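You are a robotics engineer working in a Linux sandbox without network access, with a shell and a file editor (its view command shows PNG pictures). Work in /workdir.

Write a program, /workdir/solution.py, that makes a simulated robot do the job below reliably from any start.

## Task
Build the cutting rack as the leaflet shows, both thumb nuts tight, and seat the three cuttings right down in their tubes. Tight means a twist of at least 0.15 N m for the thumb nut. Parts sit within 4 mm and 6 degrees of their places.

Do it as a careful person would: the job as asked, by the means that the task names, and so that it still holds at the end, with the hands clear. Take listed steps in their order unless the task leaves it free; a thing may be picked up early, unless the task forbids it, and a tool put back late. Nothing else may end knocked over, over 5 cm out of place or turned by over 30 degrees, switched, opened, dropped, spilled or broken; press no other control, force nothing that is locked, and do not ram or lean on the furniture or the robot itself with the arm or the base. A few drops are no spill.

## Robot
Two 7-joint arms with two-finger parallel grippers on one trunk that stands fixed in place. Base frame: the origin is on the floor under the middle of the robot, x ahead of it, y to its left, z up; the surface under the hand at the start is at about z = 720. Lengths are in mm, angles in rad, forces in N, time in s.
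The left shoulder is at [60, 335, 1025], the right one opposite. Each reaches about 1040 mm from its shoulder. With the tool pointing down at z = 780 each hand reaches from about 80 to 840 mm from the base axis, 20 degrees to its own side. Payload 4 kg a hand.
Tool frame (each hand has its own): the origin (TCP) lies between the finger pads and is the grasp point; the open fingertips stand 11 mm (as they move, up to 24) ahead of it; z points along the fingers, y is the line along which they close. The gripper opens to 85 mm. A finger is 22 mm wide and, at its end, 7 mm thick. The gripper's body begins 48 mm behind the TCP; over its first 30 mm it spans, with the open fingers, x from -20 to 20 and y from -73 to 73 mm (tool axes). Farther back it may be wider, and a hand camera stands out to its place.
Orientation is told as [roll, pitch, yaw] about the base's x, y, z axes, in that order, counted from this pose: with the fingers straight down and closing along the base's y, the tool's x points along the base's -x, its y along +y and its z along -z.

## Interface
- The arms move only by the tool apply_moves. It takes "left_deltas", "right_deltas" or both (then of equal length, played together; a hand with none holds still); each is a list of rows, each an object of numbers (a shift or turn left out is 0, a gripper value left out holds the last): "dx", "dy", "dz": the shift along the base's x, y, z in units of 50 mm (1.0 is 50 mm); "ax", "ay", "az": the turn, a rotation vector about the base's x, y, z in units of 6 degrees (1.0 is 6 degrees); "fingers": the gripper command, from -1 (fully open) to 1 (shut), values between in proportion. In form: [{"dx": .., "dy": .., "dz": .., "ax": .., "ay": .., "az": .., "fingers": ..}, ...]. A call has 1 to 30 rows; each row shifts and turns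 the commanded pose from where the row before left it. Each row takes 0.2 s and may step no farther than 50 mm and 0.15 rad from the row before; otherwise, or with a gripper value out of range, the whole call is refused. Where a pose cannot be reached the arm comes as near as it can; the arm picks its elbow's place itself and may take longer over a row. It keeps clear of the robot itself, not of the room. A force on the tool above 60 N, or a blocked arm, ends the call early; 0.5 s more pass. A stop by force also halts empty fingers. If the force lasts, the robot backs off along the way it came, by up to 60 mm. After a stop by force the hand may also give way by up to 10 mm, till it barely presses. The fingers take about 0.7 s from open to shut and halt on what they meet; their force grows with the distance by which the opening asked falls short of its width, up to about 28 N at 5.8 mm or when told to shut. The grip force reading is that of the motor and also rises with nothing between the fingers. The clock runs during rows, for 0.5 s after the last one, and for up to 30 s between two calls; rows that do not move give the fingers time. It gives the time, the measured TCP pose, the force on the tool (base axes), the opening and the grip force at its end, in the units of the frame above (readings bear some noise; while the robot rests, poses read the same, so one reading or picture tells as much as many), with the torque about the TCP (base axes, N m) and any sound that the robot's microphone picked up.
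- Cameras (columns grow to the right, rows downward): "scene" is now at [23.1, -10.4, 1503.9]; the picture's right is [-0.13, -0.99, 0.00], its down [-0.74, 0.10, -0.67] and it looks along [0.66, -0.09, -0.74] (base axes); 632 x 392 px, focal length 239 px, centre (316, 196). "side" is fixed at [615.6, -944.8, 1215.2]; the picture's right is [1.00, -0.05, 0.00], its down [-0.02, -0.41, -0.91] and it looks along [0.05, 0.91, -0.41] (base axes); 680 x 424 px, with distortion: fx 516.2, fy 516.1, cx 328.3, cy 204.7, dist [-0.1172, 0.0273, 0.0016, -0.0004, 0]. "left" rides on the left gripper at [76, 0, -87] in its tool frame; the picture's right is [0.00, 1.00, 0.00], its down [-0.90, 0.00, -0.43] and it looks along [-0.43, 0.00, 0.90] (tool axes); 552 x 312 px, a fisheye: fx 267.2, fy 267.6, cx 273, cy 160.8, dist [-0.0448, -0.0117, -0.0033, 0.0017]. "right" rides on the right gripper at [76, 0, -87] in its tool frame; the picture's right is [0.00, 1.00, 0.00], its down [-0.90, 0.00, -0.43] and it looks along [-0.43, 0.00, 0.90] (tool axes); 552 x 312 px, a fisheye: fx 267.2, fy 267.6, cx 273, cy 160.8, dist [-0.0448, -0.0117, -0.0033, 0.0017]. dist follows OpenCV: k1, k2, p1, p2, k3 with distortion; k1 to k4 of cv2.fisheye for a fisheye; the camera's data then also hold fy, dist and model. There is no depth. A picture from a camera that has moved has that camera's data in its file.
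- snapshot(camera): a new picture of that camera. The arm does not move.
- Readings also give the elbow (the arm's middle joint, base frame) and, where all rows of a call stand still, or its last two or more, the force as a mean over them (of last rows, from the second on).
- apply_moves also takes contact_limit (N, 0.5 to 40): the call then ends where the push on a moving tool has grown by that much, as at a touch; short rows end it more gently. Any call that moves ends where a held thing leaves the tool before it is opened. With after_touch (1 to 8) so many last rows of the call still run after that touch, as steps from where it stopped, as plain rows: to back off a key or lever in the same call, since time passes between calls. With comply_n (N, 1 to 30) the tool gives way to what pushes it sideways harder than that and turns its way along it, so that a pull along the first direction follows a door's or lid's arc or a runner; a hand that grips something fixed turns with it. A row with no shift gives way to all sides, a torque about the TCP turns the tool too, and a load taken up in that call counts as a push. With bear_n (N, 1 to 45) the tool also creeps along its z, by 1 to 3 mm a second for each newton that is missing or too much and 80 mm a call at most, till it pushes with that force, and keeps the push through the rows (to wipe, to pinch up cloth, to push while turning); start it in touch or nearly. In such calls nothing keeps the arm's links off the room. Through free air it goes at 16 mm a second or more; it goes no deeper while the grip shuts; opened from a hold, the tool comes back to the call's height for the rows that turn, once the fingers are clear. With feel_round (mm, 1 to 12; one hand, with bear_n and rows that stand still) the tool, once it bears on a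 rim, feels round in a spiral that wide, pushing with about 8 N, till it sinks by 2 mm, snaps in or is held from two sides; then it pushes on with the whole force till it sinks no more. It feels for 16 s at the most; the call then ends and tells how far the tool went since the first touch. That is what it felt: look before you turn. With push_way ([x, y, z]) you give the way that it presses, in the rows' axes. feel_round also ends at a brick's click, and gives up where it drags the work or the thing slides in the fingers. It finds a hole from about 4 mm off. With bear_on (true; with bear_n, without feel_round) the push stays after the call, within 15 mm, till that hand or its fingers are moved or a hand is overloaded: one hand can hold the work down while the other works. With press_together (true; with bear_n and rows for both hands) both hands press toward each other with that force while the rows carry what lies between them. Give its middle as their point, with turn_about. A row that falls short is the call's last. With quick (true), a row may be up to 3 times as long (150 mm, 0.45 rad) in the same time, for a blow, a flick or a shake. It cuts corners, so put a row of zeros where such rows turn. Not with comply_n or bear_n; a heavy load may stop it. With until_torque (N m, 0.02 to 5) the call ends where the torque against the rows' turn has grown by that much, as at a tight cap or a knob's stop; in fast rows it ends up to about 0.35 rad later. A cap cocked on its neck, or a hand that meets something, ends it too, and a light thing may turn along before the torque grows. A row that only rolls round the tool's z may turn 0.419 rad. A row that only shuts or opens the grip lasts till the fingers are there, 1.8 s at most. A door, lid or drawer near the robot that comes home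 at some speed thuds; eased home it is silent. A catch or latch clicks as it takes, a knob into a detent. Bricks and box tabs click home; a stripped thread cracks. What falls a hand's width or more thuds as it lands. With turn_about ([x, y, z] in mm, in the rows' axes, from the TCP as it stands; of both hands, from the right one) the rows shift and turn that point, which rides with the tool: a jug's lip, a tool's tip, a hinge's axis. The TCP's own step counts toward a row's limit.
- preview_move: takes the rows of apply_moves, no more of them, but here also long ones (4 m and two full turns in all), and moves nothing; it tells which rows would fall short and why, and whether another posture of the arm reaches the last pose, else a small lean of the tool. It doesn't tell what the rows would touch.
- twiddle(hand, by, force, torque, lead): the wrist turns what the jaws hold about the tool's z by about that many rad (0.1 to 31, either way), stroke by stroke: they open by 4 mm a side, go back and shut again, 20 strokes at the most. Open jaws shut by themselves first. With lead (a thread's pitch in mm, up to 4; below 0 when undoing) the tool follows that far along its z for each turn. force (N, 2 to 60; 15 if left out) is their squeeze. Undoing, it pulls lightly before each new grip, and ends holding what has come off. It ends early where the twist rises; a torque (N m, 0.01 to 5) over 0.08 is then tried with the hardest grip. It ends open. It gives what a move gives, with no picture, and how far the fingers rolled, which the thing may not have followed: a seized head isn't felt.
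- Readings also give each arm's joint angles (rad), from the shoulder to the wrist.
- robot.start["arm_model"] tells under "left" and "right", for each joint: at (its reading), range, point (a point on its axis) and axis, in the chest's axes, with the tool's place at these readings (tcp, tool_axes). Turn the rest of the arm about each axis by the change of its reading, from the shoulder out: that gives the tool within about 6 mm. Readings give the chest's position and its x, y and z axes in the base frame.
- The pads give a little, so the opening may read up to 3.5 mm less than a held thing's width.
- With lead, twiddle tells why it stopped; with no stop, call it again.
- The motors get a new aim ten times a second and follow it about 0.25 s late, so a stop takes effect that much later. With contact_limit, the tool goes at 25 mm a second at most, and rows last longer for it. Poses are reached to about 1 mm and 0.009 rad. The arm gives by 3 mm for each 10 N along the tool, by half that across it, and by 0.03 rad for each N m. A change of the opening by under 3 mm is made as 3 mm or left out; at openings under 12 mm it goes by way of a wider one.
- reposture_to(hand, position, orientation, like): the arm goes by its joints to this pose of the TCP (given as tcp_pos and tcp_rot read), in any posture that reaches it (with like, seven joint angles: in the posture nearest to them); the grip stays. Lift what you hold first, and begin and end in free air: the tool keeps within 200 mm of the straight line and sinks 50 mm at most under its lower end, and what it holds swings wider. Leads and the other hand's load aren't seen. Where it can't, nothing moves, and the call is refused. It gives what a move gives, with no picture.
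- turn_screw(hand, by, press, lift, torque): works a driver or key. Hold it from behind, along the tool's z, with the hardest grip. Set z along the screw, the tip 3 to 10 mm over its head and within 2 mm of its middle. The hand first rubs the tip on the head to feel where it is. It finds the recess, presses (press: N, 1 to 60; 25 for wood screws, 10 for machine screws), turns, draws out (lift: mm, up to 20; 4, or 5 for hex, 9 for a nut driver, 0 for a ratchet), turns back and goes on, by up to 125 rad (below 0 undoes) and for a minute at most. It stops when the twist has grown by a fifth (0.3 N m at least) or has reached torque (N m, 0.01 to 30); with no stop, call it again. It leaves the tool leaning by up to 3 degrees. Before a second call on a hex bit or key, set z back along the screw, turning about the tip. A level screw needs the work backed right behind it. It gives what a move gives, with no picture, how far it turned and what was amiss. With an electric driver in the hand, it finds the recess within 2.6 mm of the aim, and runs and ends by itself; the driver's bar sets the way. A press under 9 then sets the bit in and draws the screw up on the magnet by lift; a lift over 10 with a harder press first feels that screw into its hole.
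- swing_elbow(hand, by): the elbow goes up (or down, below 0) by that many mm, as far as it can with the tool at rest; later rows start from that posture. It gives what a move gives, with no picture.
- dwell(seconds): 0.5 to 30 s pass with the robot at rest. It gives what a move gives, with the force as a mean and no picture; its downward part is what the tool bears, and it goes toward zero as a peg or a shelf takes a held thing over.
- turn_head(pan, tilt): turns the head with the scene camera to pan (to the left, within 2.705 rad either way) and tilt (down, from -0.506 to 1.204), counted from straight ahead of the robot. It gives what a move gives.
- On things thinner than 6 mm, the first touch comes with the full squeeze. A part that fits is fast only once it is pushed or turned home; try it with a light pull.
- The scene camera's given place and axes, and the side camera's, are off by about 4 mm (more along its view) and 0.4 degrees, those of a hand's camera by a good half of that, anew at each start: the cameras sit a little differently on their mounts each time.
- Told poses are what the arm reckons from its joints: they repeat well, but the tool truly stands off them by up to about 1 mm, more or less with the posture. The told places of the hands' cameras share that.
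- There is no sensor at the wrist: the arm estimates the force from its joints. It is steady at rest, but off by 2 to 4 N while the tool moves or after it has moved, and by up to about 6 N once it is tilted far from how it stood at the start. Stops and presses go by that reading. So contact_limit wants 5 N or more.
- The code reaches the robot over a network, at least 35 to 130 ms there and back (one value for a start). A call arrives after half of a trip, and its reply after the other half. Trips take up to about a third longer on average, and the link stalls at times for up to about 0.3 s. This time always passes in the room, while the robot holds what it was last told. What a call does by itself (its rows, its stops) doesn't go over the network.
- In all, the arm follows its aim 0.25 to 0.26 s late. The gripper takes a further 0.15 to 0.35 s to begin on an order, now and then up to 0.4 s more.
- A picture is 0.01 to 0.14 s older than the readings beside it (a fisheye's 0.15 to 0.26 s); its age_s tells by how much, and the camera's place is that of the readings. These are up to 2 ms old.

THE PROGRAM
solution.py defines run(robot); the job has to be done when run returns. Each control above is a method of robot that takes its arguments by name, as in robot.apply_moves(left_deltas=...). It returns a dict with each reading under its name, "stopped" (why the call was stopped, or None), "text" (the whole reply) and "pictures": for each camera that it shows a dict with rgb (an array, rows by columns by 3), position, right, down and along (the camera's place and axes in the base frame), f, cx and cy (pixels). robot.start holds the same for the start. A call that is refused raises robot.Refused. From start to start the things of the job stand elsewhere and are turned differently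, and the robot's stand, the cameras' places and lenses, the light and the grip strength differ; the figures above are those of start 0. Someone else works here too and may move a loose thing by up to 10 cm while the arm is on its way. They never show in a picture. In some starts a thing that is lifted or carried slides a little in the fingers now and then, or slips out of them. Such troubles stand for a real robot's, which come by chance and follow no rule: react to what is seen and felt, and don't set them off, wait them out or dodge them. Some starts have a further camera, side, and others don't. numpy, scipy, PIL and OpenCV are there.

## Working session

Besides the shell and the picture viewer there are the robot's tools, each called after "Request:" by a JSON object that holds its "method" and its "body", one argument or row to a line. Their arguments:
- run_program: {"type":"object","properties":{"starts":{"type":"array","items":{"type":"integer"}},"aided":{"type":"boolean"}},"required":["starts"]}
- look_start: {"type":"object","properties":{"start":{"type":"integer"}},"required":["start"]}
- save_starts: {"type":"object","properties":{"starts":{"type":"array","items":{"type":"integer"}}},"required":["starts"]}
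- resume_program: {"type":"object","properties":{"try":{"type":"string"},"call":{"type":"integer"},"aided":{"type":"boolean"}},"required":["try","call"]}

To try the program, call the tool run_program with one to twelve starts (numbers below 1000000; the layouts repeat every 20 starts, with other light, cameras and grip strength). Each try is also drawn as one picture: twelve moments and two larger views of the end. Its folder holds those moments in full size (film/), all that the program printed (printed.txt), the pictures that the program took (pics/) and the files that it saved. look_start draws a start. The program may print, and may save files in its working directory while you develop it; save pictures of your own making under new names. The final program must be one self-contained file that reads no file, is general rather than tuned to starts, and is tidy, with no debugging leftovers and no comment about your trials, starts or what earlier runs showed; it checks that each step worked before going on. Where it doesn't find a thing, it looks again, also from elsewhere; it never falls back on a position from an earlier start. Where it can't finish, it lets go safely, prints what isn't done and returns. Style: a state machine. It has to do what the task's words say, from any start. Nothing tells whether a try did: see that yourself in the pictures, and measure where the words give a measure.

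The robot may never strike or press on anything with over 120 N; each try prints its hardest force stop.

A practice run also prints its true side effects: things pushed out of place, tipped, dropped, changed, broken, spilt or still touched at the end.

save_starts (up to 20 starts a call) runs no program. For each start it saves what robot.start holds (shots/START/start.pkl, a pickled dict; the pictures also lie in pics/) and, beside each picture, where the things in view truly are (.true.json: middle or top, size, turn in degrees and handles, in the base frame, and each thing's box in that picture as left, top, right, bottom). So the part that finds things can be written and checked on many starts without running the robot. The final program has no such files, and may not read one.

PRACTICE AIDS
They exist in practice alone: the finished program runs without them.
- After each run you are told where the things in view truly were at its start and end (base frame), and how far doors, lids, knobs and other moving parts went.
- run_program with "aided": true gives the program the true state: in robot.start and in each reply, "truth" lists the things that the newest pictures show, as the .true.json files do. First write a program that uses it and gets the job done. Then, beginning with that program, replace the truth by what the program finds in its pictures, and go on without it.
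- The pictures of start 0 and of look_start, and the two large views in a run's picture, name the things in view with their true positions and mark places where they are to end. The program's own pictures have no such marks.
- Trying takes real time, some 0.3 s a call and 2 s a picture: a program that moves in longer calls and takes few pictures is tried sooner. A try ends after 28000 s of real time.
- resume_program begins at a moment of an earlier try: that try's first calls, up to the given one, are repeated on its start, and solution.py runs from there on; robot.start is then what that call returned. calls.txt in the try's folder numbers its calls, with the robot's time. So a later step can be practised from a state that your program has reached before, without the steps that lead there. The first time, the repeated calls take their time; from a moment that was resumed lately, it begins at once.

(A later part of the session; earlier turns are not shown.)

```bash
cd /workdir && ls && ls src old runs && wc -l src/* && cat src/a_geometry.py
```

```text
anom.py
bundle.py
cam.py
dv.py
explib.py
mk.sh
old
pics
rect.py
runs
shots
solution.py
src
start0
t1.py
t10.py
t11.py
t12.py
t13.py
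t14.py
t15.py
t2.py
t3.py
t4.py
t5.py
t6.py
t7.py
t8.py
t9.py
v
vl.py
old:
e1.py
e10.py
e11.py
e12.py
e13.py
e14.py
e15.py
e16.py
e17.py
e2.py
e3.py
e4.py
e5.py
e6.py
e7.py
e8.py
e9.py
f1.py
f2.py

runs:
002_start2
003_start0
004_start0
005_start0
006_start0
007_start0
008_start0
009_start0
010_start0
011_start0
012_start0
013_start0
014_start0
015_start0
016_start1
016_start2
016_start3
016_start4
017_start10
017_start11
017_start12
017_start13
017_start14
017_start15
017_start4
017_start5
017_start6
017_start7
017_start8
017_start9
018_start0
019_start0

src:
a_geometry.py
b_kit.py
c_vision.py
  203 src/a_geometry.py
  201 src/b_kit.py
  267 src/c_vision.py
  671 total
"""Builds the cutting rack: uprights, rail, thumb nuts, tubes, cuttings.

Every thing is found by fitting the edges of a solid model of it to the hand
cameras' pictures. A state machine takes each part through find, pick, align,
insert, fasten and verify, and goes back to finding it when a check fails.
Lengths are in mm, angles in rad, forces in N; poses are 4 x 4 matrices.
"""
from collections import Counter, namedtuple
from functools import lru_cache
from itertools import permutations

import cv2
import numpy as np
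from scipy import ndimage
from scipy.spatial import ConvexHull
from scipy.spatial.transform import Rotation

X, Y, Z = np.eye(3)


# ------------------------------------------------------------------ geometry

def shift(x=0.0, y=0.0, z=0.0):
    pose = np.eye(4)
    pose[:3, 3] = x, y, z
    return pose


def turn(rotvec, about=(0.0, 0.0, 0.0)):
    pose = np.eye(4)
    pose[:3, :3] = Rotation.from_rotvec(np.array(rotvec, float)).as_matrix()
    pose[:3, 3] = about - pose[:3, :3] @ about
    return pose


def placed(pose, position):
    """The same orientation at another position."""
    moved = pose.copy()
    moved[:3, 3] = position
    return moved


def inverse(pose):
    back = np.eye(4)
    back[:3, :3] = pose[:3, :3].T
    back[:3, 3] = -pose[:3, 3] @ pose[:3, :3]
    return back


def apply(pose, points):
    return np.asarray(points, float) @ pose[:3, :3].T + pose[:3, 3]


def norm(vectors):
    return np.linalg.norm(vectors, axis=-1)


def unit(vectors):
    return vectors / np.maximum(norm(vectors), 1e-9)[..., None]


def rotation_between(start, end):
    return Rotation.from_matrix(end[:3, :3] @ start[:3, :3].T).as_rotvec()


def swing(start, end):
    """The shortest rotation vector that takes one direction to another."""
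    axis = np.cross(start, end)
    return unit(axis) * np.arctan2(norm(axis), start @ end)


def tilt_of(pose):
    return float(np.arccos(np.clip(pose[2, 2], -1, 1)))


def heading(pose):
    return float(np.arctan2(pose[1, 0], pose[0, 0]))


def lattice(spans, steps):
    """The points of a regular grid about the origin."""
    axes = [np.arange(-(span // step), span // step + 1) * step for span, step in zip(spans, steps)]
    return np.stack(np.meshgrid(*axes), -1).reshape(-1, len(axes))


def circle(radius, x=0.0, y=0.0, z=0.0, sides=24):
    angle = (np.arange(sides) + 0.5) * 2 * np.pi / sides
    return np.c_[x + radius * np.cos(angle), y + radius * np.sin(angle), np.full(sides, z)]


def rectangle(half_x, half_y, x=0.0, y=0.0, z=0.0):
    return np.array([[1, 1, 0], [-1, 1, 0], [-1, -1, 0], [1, -1, 0]]) * [half_x, half_y, 0] + [x, y, z]


def box(half_x, half_y, low, high, x=0.0, y=0.0):
    return np.r_[rectangle(half_x, half_y, x, y, low), rectangle(half_x, half_y, x, y, high)]


def lathe(*profile, sides=24):
    """The corners of a turned body, from (radius, height) pairs."""
    return np.concatenate([circle(radius, z=z, sides=sides) for radius, z in profile])


class Solid:
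    """The convex hull of some corners, with its face planes and its edges."""

    def __init__(self, corners):
        self.corners = corners = np.asarray(corners, float)
        hull = ConvexHull(corners)
        planes = hull.equations
        self.planes = planes[np.unique(np.round(planes, 4) + 0.0, axis=0, return_index=True)[1]]
        self.centre = corners.mean(0)
        self.radius = norm(corners - self.centre).max()
        self.edges = [(*corners[np.delete(triangle, k)], planes[i, :3], planes[j, :3])
                      for i, triangle in enumerate(hull.simplices)
                      for k, j in enumerate(hull.neighbors[i])
                      if i < j and planes[i, :3] @ planes[j, :3] < 0.9999]

    def distance(self, points):
        """A lower bound of the points' distance; negative inside."""
        return (points @ self.planes[:, :3].T + self.planes[:, 3]).max(-1)

    def hides(self, eye, points, margin):
        """Which sight lines pass through the solid grown by the margin."""
        height = self.planes[:, :3] @ eye + self.planes[:, 3] - margin
        rate = (points - eye) @ self.planes[:, :3].T
        crossing = -height / np.where(np.abs(rate) < 1e-9, 1e-9, rate)
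        enter = np.where(rate < -1e-9, crossing, 0.0).max(1)
        leave = np.where(rate < -1e-9, 1.0, crossing).min(1)
        return enter < np.minimum(leave, 1.0)


class Model:
    """A thing's shape: solids whose edges show, rims of holes, and vague bulk.

    A rim is a polygon that runs anticlockwise when seen from outside. Bulk
    hides what is behind it and is in the way, but has no edges to go by.
    """

    def __init__(self, solids=(), rims=(), bulk=(), spacing=2.0):
        self.shape = list(solids), list(rims), list(bulk)
        shown = [Solid(corners) for corners in solids]
        self.solids = shown + [Solid(corners) for corners in bulk]
        self.corners = np.concatenate([solid.corners for solid in self.solids])
        self.centre = (self.corners.min(0) + self.corners.max(0)) / 2
        self.radius = norm(self.corners - self.centre).max()
        rows = [np.zeros((0, 13))]
        for solid in shown:
            samples = self.sample(solid.edges, spacing)
            for other in shown:
                if other is not solid:
                    samples = samples[other.distance(samples[:, :3]) > 0.05]
            rows.append(samples)
        for rim in rims:
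            outward = unit(np.cross(rim[1] - rim[0], rim[2] - rim[1]))
            sides = zip(rim, np.roll(rim, -1, 0))
            rows.append(self.sample([(a, b, outward, outward) for a, b in sides], spacing))
        rows = np.concatenate(rows)
        self.points, self.tangents, self.faces_a, self.faces_b = np.split(rows[:, :12], 4, 1)
        self.lengths = rows[:, 12]
        bend = (self.faces_a * self.faces_b).sum(1)
        self.crease = (bend < 0.75) | (bend > 0.9999)

    @staticmethod
    def sample(edges, spacing):
        rows = []
        for a, b, face_a, face_b in edges:
            count = max(1, round(norm(b - a) / spacing))
            share = (np.arange(count)[:, None] + 0.5) / count
            common = np.r_[unit(b - a), face_a, face_b, norm(b - a) / count]
            rows.append(np.c_[a + share * (b - a), np.tile(common, (count, 1))])
        return np.concatenate(rows)

    @classmethod
    def joined(cls, members):
        """One rigid model from (model, pose) pairs."""
        return cls(*([apply(pose, corners) for model, pose in members for corners in model.shape[k]]
                     for k in range(3)))

    def cloud(self, pose):
        """Points that outline the model's volume at a pose."""
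        return apply(pose, np.r_[self.corners, self.points[::3]])

    def distance(self, points):
        return np.min([solid.distance(points) for solid in self.solids], 0)

    def hides(self, eye, points, margin):
        hidden = np.zeros(len(points), bool)
        sight = points - eye
        for solid in self.solids:
            share = np.clip(sight @ (solid.centre - eye) / (sight * sight).sum(1), 0, 1)
            close = norm(eye + share[:, None] * sight - solid.centre) < solid.radius + 2 * abs(margin)
            if close.any():
                hidden[close] |= solid.hides(eye, points[close], margin)
        return hidden

    def edges_seen_from(self, eye):
        """The edge samples that the eye sees as outline or crease."""
        sight = eye - self.points
        front_a = (sight * self.faces_a).sum(1) > 0
        front_b = (sight * self.faces_b).sum(1) > 0
        index = np.flatnonzero((front_a != front_b) | (front_a & self.crease))
        return index[~self.hides(eye, self.points[index], -0.1)]
```

```bash
cd /workdir && cat src/b_kit.py
```

```text
# --------------------------------------------------------------- the gripper

FULL_OPENING = 85.0
PLAY = 13.0  # how much wider than a part the fingers open
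DOWN = np.diag([-1.0, 1.0, -1.0, 1.0])  # the tool pointing down, closing along y


def fingertip(opening):
    """How far the fingertips stand ahead of the TCP."""
    return float(np.interp(opening, [14, 24, 42, 55, 70, 85], [24.3, 23.9, 22, 19.6, 16, 11]))


def pad_outline(opening, y):
    edge = [(11, -37.4), (11, -3.2), (8.1, 0), (-8.1, 0), (-11, -3.2), (-11, -37.4)]
    return np.array([(x, y, fingertip(opening) + z) for x, z in edge])


def pad_marks(opening):
    """The outlines of the pads and of their pale side strips."""
    rims = []
    for side in (-1, 1):
        strip = [(1.7, -37.4), (6.6, -37.4), (6.6, -3.2), (1.7, -3.2)]
        rims.append(pad_outline(opening, side * opening / 2)[::side])
        rims.append(np.array([(11, side * (opening / 2 + y), fingertip(opening) + z) for y, z in strip])[::side])
    return Model(rims=rims, bulk=[box(10, 10, -70, -60)], spacing=1.5)


def finger_solids(opening):
    inner, tip = opening / 2, fingertip(opening)
    solids = []
    for side in (-1, 1):
        solids.append(np.r_[pad_outline(opening, side * inner), pad_outline(opening, side * (inner + 7))])
        solids.append(box(8, 3, tip - 40, tip - 11, y=side * (inner + 10)))
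        solids.append(np.r_[box(15, 11, tip - 50, tip - 38, y=side * (inner + 13)),
                            rectangle(20, 29, y=side * 44, z=-62)])
    return solids


@lru_cache(None)
def finger_shade(opening):
    """What the fingers cover in their own camera's picture, with a margin."""
    pads = [box(12, 4.6, fingertip(opening) - 38, fingertip(opening) + 0.8, y=side * (opening / 2 + 3.5))
            for side in (-1, 1)]
    return Model(bulk=finger_solids(opening) + pads)


HAND_BODY = Model([box(20, 73, -78, -48), lathe((43, -78), (47, -310), sides=16), box(28, 50, -115, -78, x=68)],
                  spacing=8)


@lru_cache(None)
def hand_cloud(opening):
    """Points that outline the hand and wrist, in the tool frame."""
    fingers = Model(finger_solids(opening), spacing=5)
    return np.r_[fingers.corners, fingers.points, HAND_BODY.points]


# ------------------------------------------------------------------- the kit

TABLE_HEIGHT = 720.0
BOARD_THICKNESS = 12.0
BASE_THICKNESS = 20.0
MORTISES = (-90.0, 90.0)
POCKETS = (46.0, 0.0, -46.0)  # from left to right
THREAD_PITCH = 1.0
NUT_TRAVEL = 6.0  # from resting on the stud to touching the rail
NUT_TORQUE = 0.3

# Means and deviations of log(red / green), log(blue / green) and log(green), relative to the board.
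COLOURS = {
    "board": ((0.0, 0.0, -0.3), (0.06, 0.07, 0.6)),
    "table": ((0.18, -0.03, -0.7), (0.07, 0.07, 0.4)),
    "dark wood": ((0.51, -0.02, -1.7), (0.13, 0.15, 0.7)),
    "oak": ((0.58, -0.42, -1.7), (0.18, 0.16, 0.7)),
    "brass": ((0.22, -0.8, -0.9), (0.14, 0.27, 0.8)),
    "glint": ((-0.3, 0.4, 0.3), (0.17, 0.3, 0.25)),
    "glass": ((-0.27, -0.07, -0.95), (0.11, 0.11, 0.35)),
    "green leaf": ((-0.72, -1.05, -0.9), (0.14, 0.35, 0.6)),
    "green collar": ((-1.2, -1.2, -1.6), (0.25, 0.3, 0.6)),
    "pink leaf": ((0.56, 0.55, -1.5), (0.17, 0.16, 0.8)),
    "pink collar": ((1.3, 1.03, -2.6), (0.27, 0.22, 0.6)),
    "yellow leaf": ((-0.1, -1.3, -1.0), (0.15, 0.45, 0.8)),
    "yellow collar": ((0.25, -1.7, -1.5), (0.13, 0.35, 0.6)),
}

Grasp = namedtuple("Grasp", "pose width cost")


def grasps(point, closing, width, leans, depths, best_lean=0.0, cost=0.0):
    """Tool poses in a part's frame that close on a point of it.

    A lean turns the tool from the part's top about the closing direction; a
    depth is how far the fingertips pass the point, the first being the best.
    """
    found = []
    for lean in leans:
        forward = apply(turn(closing * lean), -Z)
        for side in (1, -1):
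            for rank, depth in enumerate(depths):
                pose = shift(*(point + (depth - fingertip(width)) * forward))
                pose[:3, :3] = np.c_[np.cross(side * closing, forward), side * closing, forward]
                found.append(Grasp(pose, width, cost + 0.3 * rank + 0.5 * (abs(lean) - best_lean) ** 2))
    return found


class Kind:
    """One sort of part.

    turns: how many turns about its z leave it the same.
    rests: the orientations in which it can lie, as rotation vectors.
    holder, stand: what it is supplied in, and the height of its origin there.
    entry: how far above its seat it first meets the rack.
    gains: the weights of brightness and of colour in finding its edges.
    """

    def __init__(self, name, model, colours, turns, rests, stand, holder=None, holds=(), entry=0.0, gains=(1, 1)):
        self.name, self.model, self.colours, self.turns = name, model, colours, turns
        self.stand, self.holder, self.entry, self.gains = stand, holder, entry, gains
        self.round = turns > 2
        self.rests = [shift(z=-apply(turn(rest), model.corners)[:, 2].min()) @ turn(rest) for rest in rests]
        self.grasps = [grasp for grasp in holds if model.distance(apply(grasp.pose, HAND_BODY.points)).min() > 4]
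        trials = np.random.default_rng(0).uniform(model.corners.min(0), model.corners.max(0), (2000, 3))
        self.inside = trials[model.distance(trials) < -1.5][:48]


BASE = Kind(
    "base",
    Model([box(40, 112, -BASE_THICKNESS, 0)],
          [rectangle(17.25, 7.5, y=y) for y in MORTISES] + [circle(12.9, y=y) for y in POCKETS],
          [cleat for x in (-1, 1) for y in (-1, 1)
           for cleat in (box(4, 14, -20, -12.5, 44.5 * x, 106.5 * y), box(14, 4, -20, -12.5, 34.5 * x, 116.5 * y))]),
    ["dark wood"], 2, [0 * Z], BASE_THICKNESS,
    Model(bulk=[box(160, 390, -BOARD_THICKNESS, 0, x=10)]))

UPRIGHT = Kind(
    "upright",
    Model([box(17, 7, -14, 0), np.r_[box(32.3, 7, 0, 10.3), rectangle(21.2, 7, z=58)],
           lathe((2.85, 58), (2.85, 77), sides=16)]),
    ["oak"], 2, [0 * Z, np.pi / 2 * X, 1.8 * Y], 14.0,
    Model(bulk=[box(23.5, 13.5, 0, 12)]),
    grasps(39 * Z, Y, 14, np.arange(-1.6, 1.61, 0.1), [12.5], best_lean=0.5)
    + grasps(16 * Z, X, 64, np.arange(-1.6, 1.61, 0.1), [8, 5], best_lean=0.8, cost=1),
    entry=14.0)

RAIL = Kind(
    "rail",
    Model([box(21, 106.3, 0, 10)],
          [circle(radius, y=y, z=z)[::way] for z, way in ((10, 1), (0, -1))
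           for radius, places in ((13, POCKETS), (3.75, MORTISES)) for y in places]),
    ["dark wood"], 2, [0 * Z, np.pi / 2 * Y], 12.0,
    Model(bulk=[box(23, 5, 0, 12, y=y) for y in (-68, 68)]),
    [Grasp(turn(cant * Y, 5 * Z) @ grasp.pose, 42.5, grasp.cost + 3 * abs(cant))
     for cant in (-0.2, -0.1, 0, 0.1, 0.2)
     for grasp in grasps(5 * Z, X, 42.5, np.arange(-0.6, 0.61, 0.05), [12, 8, 6, 4])],
    entry=19.0)

NUT = Kind(
    "thumb nut",
    Model([lathe((6.8, 0), (6.8, 5), sides=16), lathe((11, 5), (12, 6), (12, 14), (11, 15))],
          [circle(3.3, z=15, sides=12), circle(3.3, sides=12)[::-1]]),
    ["brass", "glint"], 24, [0 * Z, 0.8 * Y, np.pi / 2 * Y, np.pi * Y], 0.0, None,
    grasps(10 * Z, Y, 24, np.r_[-3.1:-0.15:0.1, -0.15:0.16:0.05, 0.2:3.15:0.1], [6.5, 4]),
    entry=3.0)

TUBE = Kind(
    "tube",
    Model([lathe((3.4, 0.6), (7, 2.9), (9.3, 6.5), (9.9, 10), (9.9, 90.2), sides=20), lathe((12.2, 90.2), (12.2, 91.5))],
          [circle(10.2, z=91.5)]),
    ["glass"], 24, [0 * Z, np.pi / 2 * Y], 0.0,
    Model(bulk=[box(18.5, 18.5, 0, 22)]),
    grasps(87 * Z, Y, 24, np.arange(-1.6, 1.61, 0.1), [8, 5, 3], best_lean=0.3),
    entry=73.0, gains=(0.5, 2))


def cutting(colour):
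    return Kind(
        colour + " cutting",
        Model([lathe((12.65, 0), (12.65, 13)), lathe((10, 0), (5.6, -19), sides=16), lathe((1.9, -19), (1.9, -44), sides=12)],
              bulk=[lathe((3, 13.5), (17, 27), (17, 40), (8, 47), sides=8)]),
        [colour + " leaf", colour + " collar"], 24, [1.44 * Y], 47.0,
        Model(bulk=[box(16, 16, 0, 47)]),
        grasps(13 * Z, Y, 25, [1.4, 1.45, 1.5, 1.55, 1.6], [6.5], best_lean=1.55),
        entry=46.0, gains=(0.6, 1))


CUTTINGS = {colour: cutting(colour) for colour in ("green", "pink", "yellow")}
SUPPLY = {UPRIGHT: 2, RAIL: 1, NUT: 2, TUBE: 3, **dict.fromkeys(CUTTINGS.values(), 1)}

Step = namedtuple("Step", "name kind seat")  # the seat is a position in the base's frame


def assembly_steps(colours):
    """The leaflet's steps, given the cuttings' colours from left to right."""
    ends, places = list(zip(("right", "left"), MORTISES)), list(zip(("left", "middle", "right"), POCKETS))
    return ([Step(f"{end} upright", UPRIGHT, (0, y, 0)) for end, y in ends]
            + [Step("rail", RAIL, (0, 0, 58))]
            + [Step(f"{end} thumb nut", NUT, (0, y, 68)) for end, y in ends[::-1]]
            + [Step(f"{place} tube", TUBE, (0, y, -5)) for place, y in places]
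            + [Step(f"{colour} cutting", CUTTINGS[colour], (0, y, 87)) for colour, y in zip(colours, POCKETS)])
```

```bash
cd /workdir && cat src/c_vision.py
```

```text
# -------------------------------------------------------------------- vision

WORK_AREA = lattice((270, 570, 0), (3, 3, 1)) + [750, -50, TABLE_HEIGHT]
NOISE = np.random.default_rng(0).standard_normal((2000, 6))


def colour_mix(gains):
    """From red, green and blue to brightness and two colour differences."""
    mix = np.array([[0.3, 1.5, 0.5], [0.5, -1.5, 0.5], [0.2, 0.0, -1.0]])
    return (mix * [gains[0], gains[1], 1.0]).astype(np.float32)


def edge_strength(contrast):
    return contrast ** 2 / (contrast ** 2 + 0.1 ** 2)


def camera_pose(picture):
    pose = shift(*picture["position"])
    pose[:3, :3] = Rotation.from_matrix(np.c_[picture["right"], picture["down"], picture["along"]]).as_matrix()
    return pose


class View:
    """A hand camera's picture, with the camera's pose and what stands in its way."""

    def __init__(self, picture, pose, blockers=()):
        self.rgb = np.asarray(picture["rgb"])
        self.pose, self.eye = pose, pose[:3, 3]
        self.focal = np.array([picture["f"], picture["fy"]])
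        self.centre = np.array([picture["cx"], picture["cy"]])
        self.bulge = [*picture["dist"][::-1], 1.0]
        self.blockers = list(blockers)
        self.light = cv2.GaussianBlur((self.rgb.astype(np.float32) / 255) ** 2.2 + 0.008, (0, 0), 0.6)
        rows, columns = np.nonzero(cv2.blur(self.rgb.max(2), (5, 5)) > 25)
        lit = np.zeros(self.rgb.shape[:2], np.uint8)
        cv2.fillConvexPoly(lit, cv2.convexHull(np.c_[columns, rows].astype(np.int32)), 1)
        self.usable = ndimage.binary_erosion(lit, iterations=5).astype(np.float32)
        self.edge_maps = {}

    def project(self, points):
        local = (points - self.eye) @ self.pose[:3, :3]
        off_axis = np.maximum(np.hypot(local[..., 0], local[..., 1]), 1e-9)
        angle = np.arctan2(off_axis, local[..., 2])
        bent = angle * np.polyval(self.bulge, np.minimum(angle, 1.3) ** 2)
        return self.centre + self.focal * local[..., :2] * (bent / off_axis)[..., None]

    def jacobian(self, points):
        """Pixels per mm along the base's axes, as points x 2 x 3."""
        steps = self.project(points[:, None] + 0.1 * np.eye(3)) - self.project(points)[:, None]
        return steps.transpose(0, 2, 1) / 0.1

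    @staticmethod
    def read(image, pixels):
        """The image's values at the pixels, zero outside it."""
        flat = pixels.reshape(-1, 2).astype(np.float32)
        grid = np.pad(flat, ((0, 512 - len(flat) % 512), (0, 0))).reshape(-1, 512, 2)
        values = cv2.remap(image, grid, None, cv2.INTER_LINEAR).reshape(-1, *image.shape[2:])
        return values[:len(flat)].reshape(pixels.shape[:-1] + image.shape[2:])

    def sees(self, points, blockers=()):
        seen = self.read(self.usable, self.project(points)) > 0.99
        for model, pose in [*self.blockers, *blockers]:
            if seen.any():
                back = inverse(pose)
                seen[seen] = ~model.hides(apply(back, self.eye), apply(back, points[seen]), -0.5)
        return seen

    def edge_map(self, gains):
        """Per pixel, (a, b, c): an edge with normal angle t scores (a + b cos 2t + c sin 2t) squared."""
        if gains not in self.edge_maps:
            channels = np.log(cv2.GaussianBlur(self.light, (0, 0), 0.7)) @ colour_mix(gains)
            down, right = np.gradient(channels, axis=(0, 1))
            xx, xy, yy = (right * right).sum(2), (right * down).sum(2), (down * down).sum(2)
            energy = xx + yy + 1e-9
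            scale = np.sqrt(edge_strength(np.sqrt(energy))) * self.usable / (2 * energy)
            self.edge_maps[gains] = np.dstack([energy, xx - yy, 2 * xy]) * scale[..., None]
        return self.edge_maps[gains]

    def colour_map(self, names):
        """Per pixel, how likely it shows one of these colours; the pale board is the reference."""
        log = np.log(self.light)
        places = WORK_AREA[::17]
        samples = self.read(log, self.project(places[self.sees(places)]))
        log = log - np.median(samples[samples[:, 1] >= np.percentile(samples[:, 1], 70)], 0)
        feature = np.dstack([log[..., 0] - log[..., 1], log[..., 2] - log[..., 1], log[..., 1]])
        density = {name: np.exp(-0.5 * (((feature - np.float32(mean)) / np.float32(deviation)) ** 2).sum(2))
                   / np.float32(np.prod(deviation)) for name, (mean, deviation) in COLOURS.items()}
        return sum(density[name] for name in names) / (sum(density.values()) + 0.3) * self.usable


class Edges:
    """The edges of a model at a pose, as they should appear in a view."""

    def __init__(self, model, pose, view, blockers=()):
        index = model.edges_seen_from(apply(inverse(pose), view.eye))
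        self.index = index = index[view.sees(apply(pose, model.points[index]), blockers)]
        self.view = view
        self.points = apply(pose, model.points[index])
        self.pixels = view.project(self.points)
        self.jacobian = view.jacobian(self.points)
        along = np.einsum("nij,nj->ni", self.jacobian, model.tangents[index] @ pose[:3, :3].T)
        self.along = unit(along)
        self.across = self.along[:, ::-1] * [1, -1]
        self.weights = np.minimum(norm(along) * model.lengths[index], 5.0)

    def motion(self, basis, pivot):
        """Pixels per shift along and per turn about the basis's axes, as points x 2 x 6."""
        turning = np.cross((self.points - pivot)[:, None], self.jacobian)
        return np.concatenate([self.jacobian @ basis, turning @ basis], 2)

    def confirmed(self, changes, basis, pivot, gains):
        """For each small change of the pose, the length of the edges that the picture confirms."""
        some = slice(None, None, 1 + len(self.points) // 120)
        moved = np.tensordot(changes, self.motion(basis, pivot)[some], (1, 2))
        nx, ny = self.across[some].T
        values = self.view.read(self.view.edge_map(gains), self.pixels[some] + moved)
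        response = values[..., 0] + values[..., 1] * (nx * nx - ny * ny) + values[..., 2] * 2 * nx * ny
        return response ** 2 @ self.weights[some] * some.step

    def steps_near(self, reach, gains):
        """Offsets across each edge at which the picture has a step, and their strengths."""
        offsets = np.arange(-reach - 1, reach + 1.01, 0.5)
        lines = self.pixels[:, None] + offsets[:, None] * self.across[:, None]
        profile = 1e-4 + sum(View.read(self.view.light, lines + side * self.along[:, None]) for side in (-1.2, 0, 1.2))
        profile /= profile.mean(1, keepdims=True)
        slope = norm((profile[:, 2:] - profile[:, :-2]) @ colour_mix(gains))
        before, here, after = slope[:, :-2], slope[:, 1:-1], slope[:, 2:]
        peak = (here > before) & (here >= after)
        between = 0.25 * (before - after) / np.minimum(before - 2 * here + after, -1e-9)
        strength = edge_strength(here / profile[:, 2:-2].mean(2))
        return offsets[2:-2] + np.where(peak, between, 0), np.where(peak, strength, 0)


def locate(model, guess, views, spread, blockers=(), gains=(1, 1), axes=np.eye(4), pivot=None):
    """Moves a model from a guessed pose until its edges lie on those in the views.

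    spread holds the standard deviations of the guess: shifts along the given
    axes, then turns about them through the pivot. Returns the pose and its
    support, the share of the model's visible edges that were found there.
    """
    pivot = apply(guess, model.centre) if pivot is None else pivot
    basis, spread = axes[:3, :3], np.array(spread, float)

    def changed(change):
        return shift(*basis @ change[:3]) @ turn(basis @ change[3:], pivot) @ guess

    sights = [Edges(model, guess, view, blockers) for view in views]
    length = sum(edges.weights.sum() for edges in sights)
    if length < 15:
        return guess, 0.0
    trials = NOISE * spread * 1.3
    for narrowing in (0.3, 0.1, 0):
        score = sum(edges.confirmed(trials, basis, pivot, gains) for edges in sights) / length
        best = trials[np.argsort(0.008 * ((trials / spread) ** 2).sum(1) - score)[:20]]
        trials = np.repeat(best, 30, 0) + NOISE[:600] * spread * narrowing
    change, prior = best[0], np.diag(1 / spread ** 2)
    for blur in (1.6, 1.0, 0.7):
        sights = [Edges(model, changed(change), view, blockers) for view in views]
        rows = np.concatenate([np.einsum("ni,nij->nj", edges.across, edges.motion(basis, pivot + basis @ change[:3]))
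                               for edges in sights])
        offsets, strengths = map(np.concatenate, zip(*(edges.steps_near(np.ceil(2.5 * blur), gains) for edges in sights)))
        weights = np.concatenate([edges.weights for edges in sights])
        step = np.zeros(6)
        for _ in range(8):
            match = strengths * np.exp(-0.5 * ((offsets - (rows @ step)[:, None]) / blur) ** 2)
            total = match.sum(1)
            aim = (match * offsets).sum(1) / np.maximum(total, 1e-9)
            trust = weights / 6 * total / (total + 0.3) / blur ** 2
            step = np.linalg.solve(rows.T @ (rows * trust[:, None]) + prior, rows.T @ (trust * aim) - prior @ change)
        change = change + step
    found = (strengths * np.exp(-0.5 * (offsets - (rows @ step)[:, None]) ** 2)).max(1)
    return changed(change), float(weights @ found / max(weights.sum(), 40))


def true_mount(picture, told_mount, opening):
    """Where a hand's camera really sits in the tool frame, going by the pads in its picture."""
    view, pads = View(picture, told_mount), pad_marks(opening)
    starts = [shift(*step) for step in lattice((4, 4, 0), (4, 4, 1)) @ told_mount[:3, :3].T]
    fits = [locate(pads, start, [view], [3] * 3 + [0.0035] * 3, pivot=view.eye) for start in starts]
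    pose, support = max(fits, key=lambda fit: fit[1])
    return inverse(pose) @ told_mount, support


def colour_share(kind, poses, views, maps, blockers):
    """For each pose, the share of the part's visible body that has its colours."""
    points = kind.inside @ poses[:, :3, :3].transpose(0, 2, 1) + poses[:, None, :3, 3]
    total, count = 0.0, 0.0
    for view, image in zip(views, maps):
        seen = view.sees(points.reshape(-1, 3), blockers).reshape(points.shape[:2])
        total = total + (view.read(image, view.project(points)) * seen).sum(1)
        count = count + seen.sum(1)
    return total / np.maximum(count, 0.6 * len(kind.inside))


def search(kind, views, rests, ground, blockers=(), slack=1.0):
    """The likeliest poses of a part anywhere in the views, as (score, pose), best first.

    rests are poses on a floor at height zero; ground gives the floor's height
    under points. slack widens the allowance for leaning.
    """
    maps = [view.colour_map(kind.colours) for view in views]
    blurred = [cv2.GaussianBlur(image, (0, 0), 2) for image in maps]
    floor = WORK_AREA * [1, 1, 0] + np.outer(ground(WORK_AREA), Z)
    seeds = []
    for rest in rests:
        centre = apply(rest, kind.model.centre)
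        places = floor + centre[2] * Z
        places = places[np.max([view.read(image, view.project(places)) for view, image in zip(views, blurred)], 0) > 0.25]
        sights = [view.sees(places, blockers) for view in views]
        upright = abs(rest[2, 2]) > 0.99
        turns = 1 if upright and kind.round else int(np.clip(kind.model.radius / 2, 12, 36)) * (1 if upright else 2)
        for angle in np.arange(turns) * (np.pi if upright else 2 * np.pi) / turns - np.pi / 2:
            pose = turn(angle * Z) @ shift(*-centre) @ rest
            points = places[:, None] + apply(pose, kind.inside[:24])
            share = sum(view.read(image, view.project(points)).mean(1) * seen
                        for view, image, seen in zip(views, maps, sights)) / (np.sum(sights, 0) + 0.3)
            for _ in range(6 if len(share) else 0):
                best = share.argmax()
                seeds.append((share[best], shift(*places[best]) @ pose))
                share[norm(places - places[best]) < 10] = 0
    seeds.sort(key=lambda seed: -seed[0])
    spread = (4, 4, slack, 0.02 * slack, 0.02 * slack, 0.07)
    fits = []
    for share, seed in seeds:
        alike = sum(norm(apply(seed, kind.model.centre) - apply(pose, kind.model.centre)) < 25 for _, pose in fits)
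        if share > 0.2 and len(fits) < 24 and alike < 8:
            pose, support = locate(kind.model, seed, views, spread, blockers, kind.gains)
            fits.append((support * np.sqrt(colour_share(kind, pose[None], views, maps, blockers)[0]), pose))
    distinct = []
    for score, pose in sorted(fits, key=lambda fit: -fit[0]):
        if all(kind.model.distance(apply(inverse(other) @ pose, kind.inside)).min() > 0 for _, other in distinct):
            distinct.append((score, pose))
    return distinct


def colours_on_leaflet(view):
    """The cuttings' colours from left to right in the leaflet's view from above, or None."""
    log = np.log(view.light)
    paper = (log.min(2) > np.log(0.4) + np.percentile(log.min(2), 99)) & (log[..., 2] - log[..., 0] > -0.7)
    sheets, count = ndimage.label(ndimage.binary_closing(paper, iterations=1))
    if not count:
        return None
    sheet = sheets == 1 + np.bincount(sheets.ravel())[1:].argmax()
    log = log - np.median(log[sheet], 0)
    red, blue = log[..., 0] - log[..., 1], log[..., 2] - log[..., 1]
    cues = {"green": -red, "pink": np.minimum(red, blue + 0.6) * (blue > 0), "yellow": (-blue - 1) * (np.abs(red) < 0.6)}
    figures, count = ndimage.label(ndimage.binary_opening(ndimage.binary_fill_holes(sheet) & ~sheet))
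    for label in range(1, count + 1):
        rows, columns = np.nonzero(figures == label)
        if len(rows) < 200:
            continue
        middle, size, angle = cv2.minAreaRect(np.c_[columns, rows].astype(np.float32))
        angle = np.radians(angle + 90 * (size[1] > size[0]))
        if len(rows) < 0.85 * size[0] * size[1] or not 1.9 < max(size) / min(size) < 4:
            continue
        along = np.array([np.cos(angle), np.sin(angle)])
        along *= np.sign(along @ (Y @ view.pose[:3, :2]))
        spots = [np.hypot(*(np.c_[columns, rows] - middle - along * max(size) * y / 224).T) < 0.07 * max(size)
                 for y in POCKETS]
        seen = {colour: [np.percentile(cue[rows[spot], columns[spot]], 75) for spot in spots]
                for colour, cue in cues.items()}
        order = max(permutations(cues), key=lambda order: sum(seen[colour][k] for k, colour in enumerate(order)))
        if all(np.argmax(seen[colour]) == k and seen[colour][k] > 0.1 for k, colour in enumerate(order)):
            return order
    return None
```

```bash
cd /workdir && cat dv.py t15.py mk.sh && cat explib.py
```

```text
"""offline helpers"""
import pickle,glob,sys,os
import numpy as np, cv2
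from cam import save,grid
G={}
for f in sorted(glob.glob('/workdir/src/[a-y]*.py')): exec(compile(open(f).read(),f,'exec'),G)
globals().update({k:v for k,v in G.items() if not k.startswith('__')})
np.set_printoptions(precision=2,suppress=True,linewidth=170)
RUNS=[f'runs/016_start{k}' for k in(1,2,3,4)]+[f'runs/017_start{k}' for k in(7,8,10,11,12,13,14,15)]
_c={}
def L(run):
    if run not in _c:
        _c.clear(); _c[run]={e['tag']:e for e in pickle.load(open(f'/workdir/{run}/log.pkl','rb'))}
    return _c[run]
def campose(p):
    T=np.eye(4); T[:3,:3]=Rotation.from_matrix(np.c_[p['right'],p['down'],p['along']]).as_matrix(); T[:3,3]=p['position']; return T
def tcp(e):
    h=e['cam']; T=np.eye(4); T[:3,:3]=Rotation.from_euler('xyz',e['st'][h+'_tcp_rot']).as_matrix(); T=T@DOWN; T[:3,3]=e['st'][h+'_tcp_pos']; return T
def overlay(view,items,s=3,crop=None,pad=15,gamma=.75,blockers=()):
    E=[Edges(m,T,view,blockers) for m,T in items]
    U=np.concatenate([e.pixels for e in E])
    H,W=view.rgb.shape[:2]
    if crop is None:
        if len(U)==0: crop=(0,0,W,H)
        else: crop=(max(0,int(U[:,0].min()-pad)),max(0,int(U[:,1].min()-pad)),min(W,int(U[:,0].max()+pad)),min(H,int(U[:,1].max()+pad)))
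    x0,y0,x1,y1=crop
    if s>20: s=s/max(x1-x0,y1-y0)
    im=(255*(view.rgb[y0:y1,x0:x1]/255.)**gamma).astype(np.uint8)
    im=cv2.resize(im,None,fx=s,fy=s,interpolation=cv2.INTER_CUBIC)
    for k,e in enumerate(E):
        for u in e.pixels: cv2.circle(im,(int(((u[0]-x0+.5)*s-.5)*16),int(((u[1]-y0+.5)*s-.5)*16)),14,[(0,255,0),(0,255,255),(255,0,255),(0,80,255)][k%4],-1,cv2.LINE_AA,4)
    return im
def label(im,t):
    im=im.copy(); cv2.putText(im,t,(3,14),0,.5,(0,0,0),3); cv2.putText(im,t,(3,14),0,.5,(255,255,255),1); return im
def vec(A,B):
    "B relative to A in A's axes: mm, degrees"
    D=inverse(A)@B; return np.r_[D[:3,3],np.degrees(Rotation.from_matrix(D[:3,:3]).as_rotvec())]
def ortho(view,T,x0,x1,y0,y1,s):
    "plane z=0 of T; columns along y, rows along x"
    xs=np.arange(x0,x1,1/s); ys=np.arange(y0,y1,1/s)
    P=np.stack(np.broadcast_arrays(xs[:,None],ys[None],0.),-1)
    return cv2.remap(view.rgb,view.project(apply(T,P)).astype(np.float32),None,cv2.INTER_CUBIC)
def rule(im,x0,x1,y0,y1,s,step=10,col=(0,255,255)):
    im=np.ascontiguousarray(np.clip(im,0,255).astype(np.uint8))
    for x in np.arange(np.ceil(x0/step)*step,x1,step):
        cv2.putText(im,f'{x:g}',(0,int((x-x0)*s)+4),0,.35,(0,0,255),1)
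        for y in np.arange(np.ceil(y0/step)*step,y1,step): cv2.circle(im,(int(round((y-y0)*s)),int(round((x-x0)*s))),1,col,-1)
    for y in np.arange(np.ceil(y0/step)*step,y1,step): cv2.putText(im,f'{y:g}',(int((y-y0)*s)-8,10),0,.35,(0,0,255),1)
    return im
def truth(e,n): return [t for t in e['st']['truth'] if n in t['name']]
_m={}
def mounts(run):
    if run not in _m:
        k=int(run.split('start')[1]); st=pickle.load(open(f'/workdir/shots/{k}/start.pkl','rb')); _m[run]={}
        for h in('left','right'):
            p=st['pictures'][h]; told=inverse(tcp(dict(cam=h,st=st)))@camera_pose(p)
            _m[run][h]=(told,true_mount(p,told,st[h+'_gripper_width'])[0])
    return _m[run]
def V(run,tag):
    e=L(run)[tag]; told,true=mounts(run)[e['cam']]; T=tcp(e)
    v=View(e['pic'],T@true,[(finger_shade(round(e['st'][e['cam']+'_gripper_width'])),T)]); v.tool=T; v.e=e
    return v
def shape_fit(make,p0,sp,obs,iters=3,br=1):
    "obs: list of dict(views,pose,spread,axes,blockers)"
    from scipy.spatial import cKDTree
    from bundle import collect
    p=np.array(p0,float); sp=np.array(sp,float)
    for it in range(iters):
        m=make(p); dP=[]
        for d in np.eye(len(p)):
            q=make(p+2e-3*d).points; dd=q[cKDTree(q).query(m.points)[1]]-m.points; dd[norm(dd)>.02]=0; dP.append(dd/2e-3)
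        dP=np.stack(dP,-1); H=np.diag(1/sp**2); g=-H@(p-p0); RR=[]
        for o in obs:
            ax=o.get('axes',np.eye(4)); Q,o['q']=fit(m,o['pose'],o['views'],o['spread'],ax,blockers=o.get('blockers',()),brightness=br); o['fit']=Q
            if o['q']<.4: continue
            c=apply(o['pose'],m.centre); Js=[];Jp=[];r=[];ww=[]
            for v in o['views']:
                E=Edges(m,Q,v,o.get('blockers',()))
                if not len(E.points): continue
                off,st=E.steps_near(v,3,br); mm=st*np.exp(-.5*(off/1.5)**2); k=mm.argmax(1); i=np.arange(len(k)); pull=np.einsum('ni,nij->nj',E.across,E.jacobian)
                r.append(off[i,k]); ww.append(E.weights/6*st[i,k]*(mm[i,k]>.1)); Js.append(np.einsum('nj,njk->nk',pull@Q[:3,:3],dP[E.index])); Jp.append(np.c_[pull@ax[:3,:3],np.cross(E.points-c,pull)@ax[:3,:3]])
            Js,Jp,r,ww=map(np.concatenate,(Js,Jp,r,ww)); ww=ww/(1+(r/1.)**2); pr=1/np.array(o['spread'])**2
            dx=np.r_[(apply(Q,m.centre)-c)@ax[:3,:3],rotation_between(o['pose'],Q)@ax[:3,:3]]
            Hp=Jp.T@(Jp*ww[:,None])+np.diag(pr); C=Js.T@(Jp*ww[:,None])
            H+=Js.T@(Js*ww[:,None])-C@np.linalg.solve(Hp,C.T); g+=Js.T@(ww*r)-C@np.linalg.solve(Hp,Jp.T@(ww*r)-pr*dx); RR.append(np.median(abs(r[ww>0])))
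        p=p+np.linalg.solve(H,g); print(p,'res',round(np.mean(RR),3),'n',len(RR),'q',round(np.mean([o['q'] for o in obs]),2))
    print('sd',np.sqrt(np.diag(np.linalg.inv(H))))
    return make(p)
def near(m,T,v,span=(5,5,0),step=1,br=1,bl=()):
    S=lattice(span,[step]*3); return shift(*S[scan(m,T,[v],S,bl,br).argmax()])@T
from dv import *
import time
for run in RUNS[4:]:
    t0=time.time(); vs=[V(run,'ovL'),V(run,'ovR')]; out=[]; bl=[]
    g=lambda P:np.full(len(P),732.)
    for kind,n in [(BASE,1),*SUPPLY.items()]:
        f=search(kind,vs,[shift(z=kind.stand)],g,bl)
        out.append(kind.name[:5]+' '+' '.join(f'{s:.2f}'+(f'{np.round(p[:3,3]).astype(int).tolist()}'.replace(' ','') if k<n and run==RUNS[7] else '')+('|' if k==n-1 else '') for k,(s,p) in enumerate(f[:n+1])))
        bl+=[(kind.model,p) for s,p in f[:n]]
    print(run[-2:],round(time.time()-t0,1),'; '.join(out))
    print('   ',[(t,colours_on_leaflet(V(run,t))) for t in('ivy_0far','ivy_0near','ivy_0hover','ivy_0done','peper_0done','ovR','up0_0far') if t in L(run)])
#!/bin/bash
cat explib.py "$1" > solution.py
import numpy as np, pickle, time
from scipy.spatial.transform import Rotation as Rot
R0=np.diag([-1.,1,-1])
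def rpy(r): return Rot.from_euler('xyz',r)
class X:
    def __init__(s,robot):
        s.r=robot; s.last=robot.start; s.log=[]
    def pose(s,h): return np.array(s.last[h+'_tcp_pos'],float), rpy(s.last[h+'_tcp_rot'])
    def rows(s,h,p,r=(0,0,0),step=45,f=None,nmin=1):
        p0,r0=s.pose(h)
        d=np.array(p,float)-p0; w=(rpy(r)*r0.inv()).as_rotvec()
        n=max(nmin,int(np.ceil(max(np.linalg.norm(d)/step,np.linalg.norm(w)/0.14))))
        row=dict(zip(('dx','dy','dz','ax','ay','az'),map(float,np.r_[d/50,w/np.radians(6)]/n)))
        if f is not None: row['fingers']=f
        return [dict(row) for _ in range(n)]
    def go(s,h,p,r=(0,0,0),step=45,f=None,still=1,**kw):
        rows=s.rows(h,p,r,step,f)+[{} for _ in range(still)]
        return s.call('apply_moves',**{h+'_deltas':rows},**kw)
    def call(s,name,**kw):
        t=time.time()
        o=getattr(s.r,name)(**kw); s.last={**s.last,**o}; s.o=o
        return o
    def show(s,h,tag=''):
        o=s.last
        print(tag,'t',o['time'],h,o[h+'_tcp_pos'],o[h+'_tcp_rot'],'F',o[h+'_contact_force'],'T',o[h+'_torque'],'w',o[h+'_gripper_width'],o[h+'_grip_force'],'stop',(o.get('stopped') or '')[:60])
    def snap(s,c,tag):
        o=s.call('snapshot',camera=c)
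        s.log.append(dict(tag=tag,cam=c,pic=o['pictures'][c],st={k:v for k,v in s.last.items() if k not in('pictures','arm_model')}))
    def dump(s,n='log.pkl'): pickle.dump(s.log,open(n,'wb'))
    def truth(s,*names):
        for t in s.last.get('truth',[]) if isinstance(s.last.get('truth'),list) else s.last.get('truth',{}).get('things',[]):
            if any(n in t['name'] for n in names): print('    TRUE',t['name'],t['centre'],t.get('yaw'),t.get('tilt'),t.get('foot_top_z'))
    def grip(s,h,w):
        return s.call('apply_moves',**{h+'_deltas':[{'fingers':float(np.clip(1-2*w/85,-1,1))}]})
    def rel(s,h,d,n=1,still=1,**kw):
        rows=[dict(dx=d[0]/50/n,dy=d[1]/50/n,dz=d[2]/50/n) for _ in range(n)]+[{} for _ in range(still)]
        return s.call('apply_moves',**{h+'_deltas':rows},**kw)
    def extra(s):
        for l in s.o['text'].split('\n'):
            if not l.startswith(('left_','right_','time','chest','head','left joints','right joints')): print('    |',l[:300])
    def fine(s,h,p,r,tol=.35,n=3,**kw):
        s.go(h,p,r,**kw)
        for i in range(n):
            p0,r0=s.pose(h)
            if np.linalg.norm(p0-p)<tol and (rpy(r)*r0.inv()).magnitude()<.004: break
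            s.go(h,p,r)
def E(pitch=0,roll=0,yaw=0):
    return (Rot.from_euler('x',roll)*Rot.from_euler('y',pitch)*Rot.from_euler('z',yaw)).as_euler('xyz')
```

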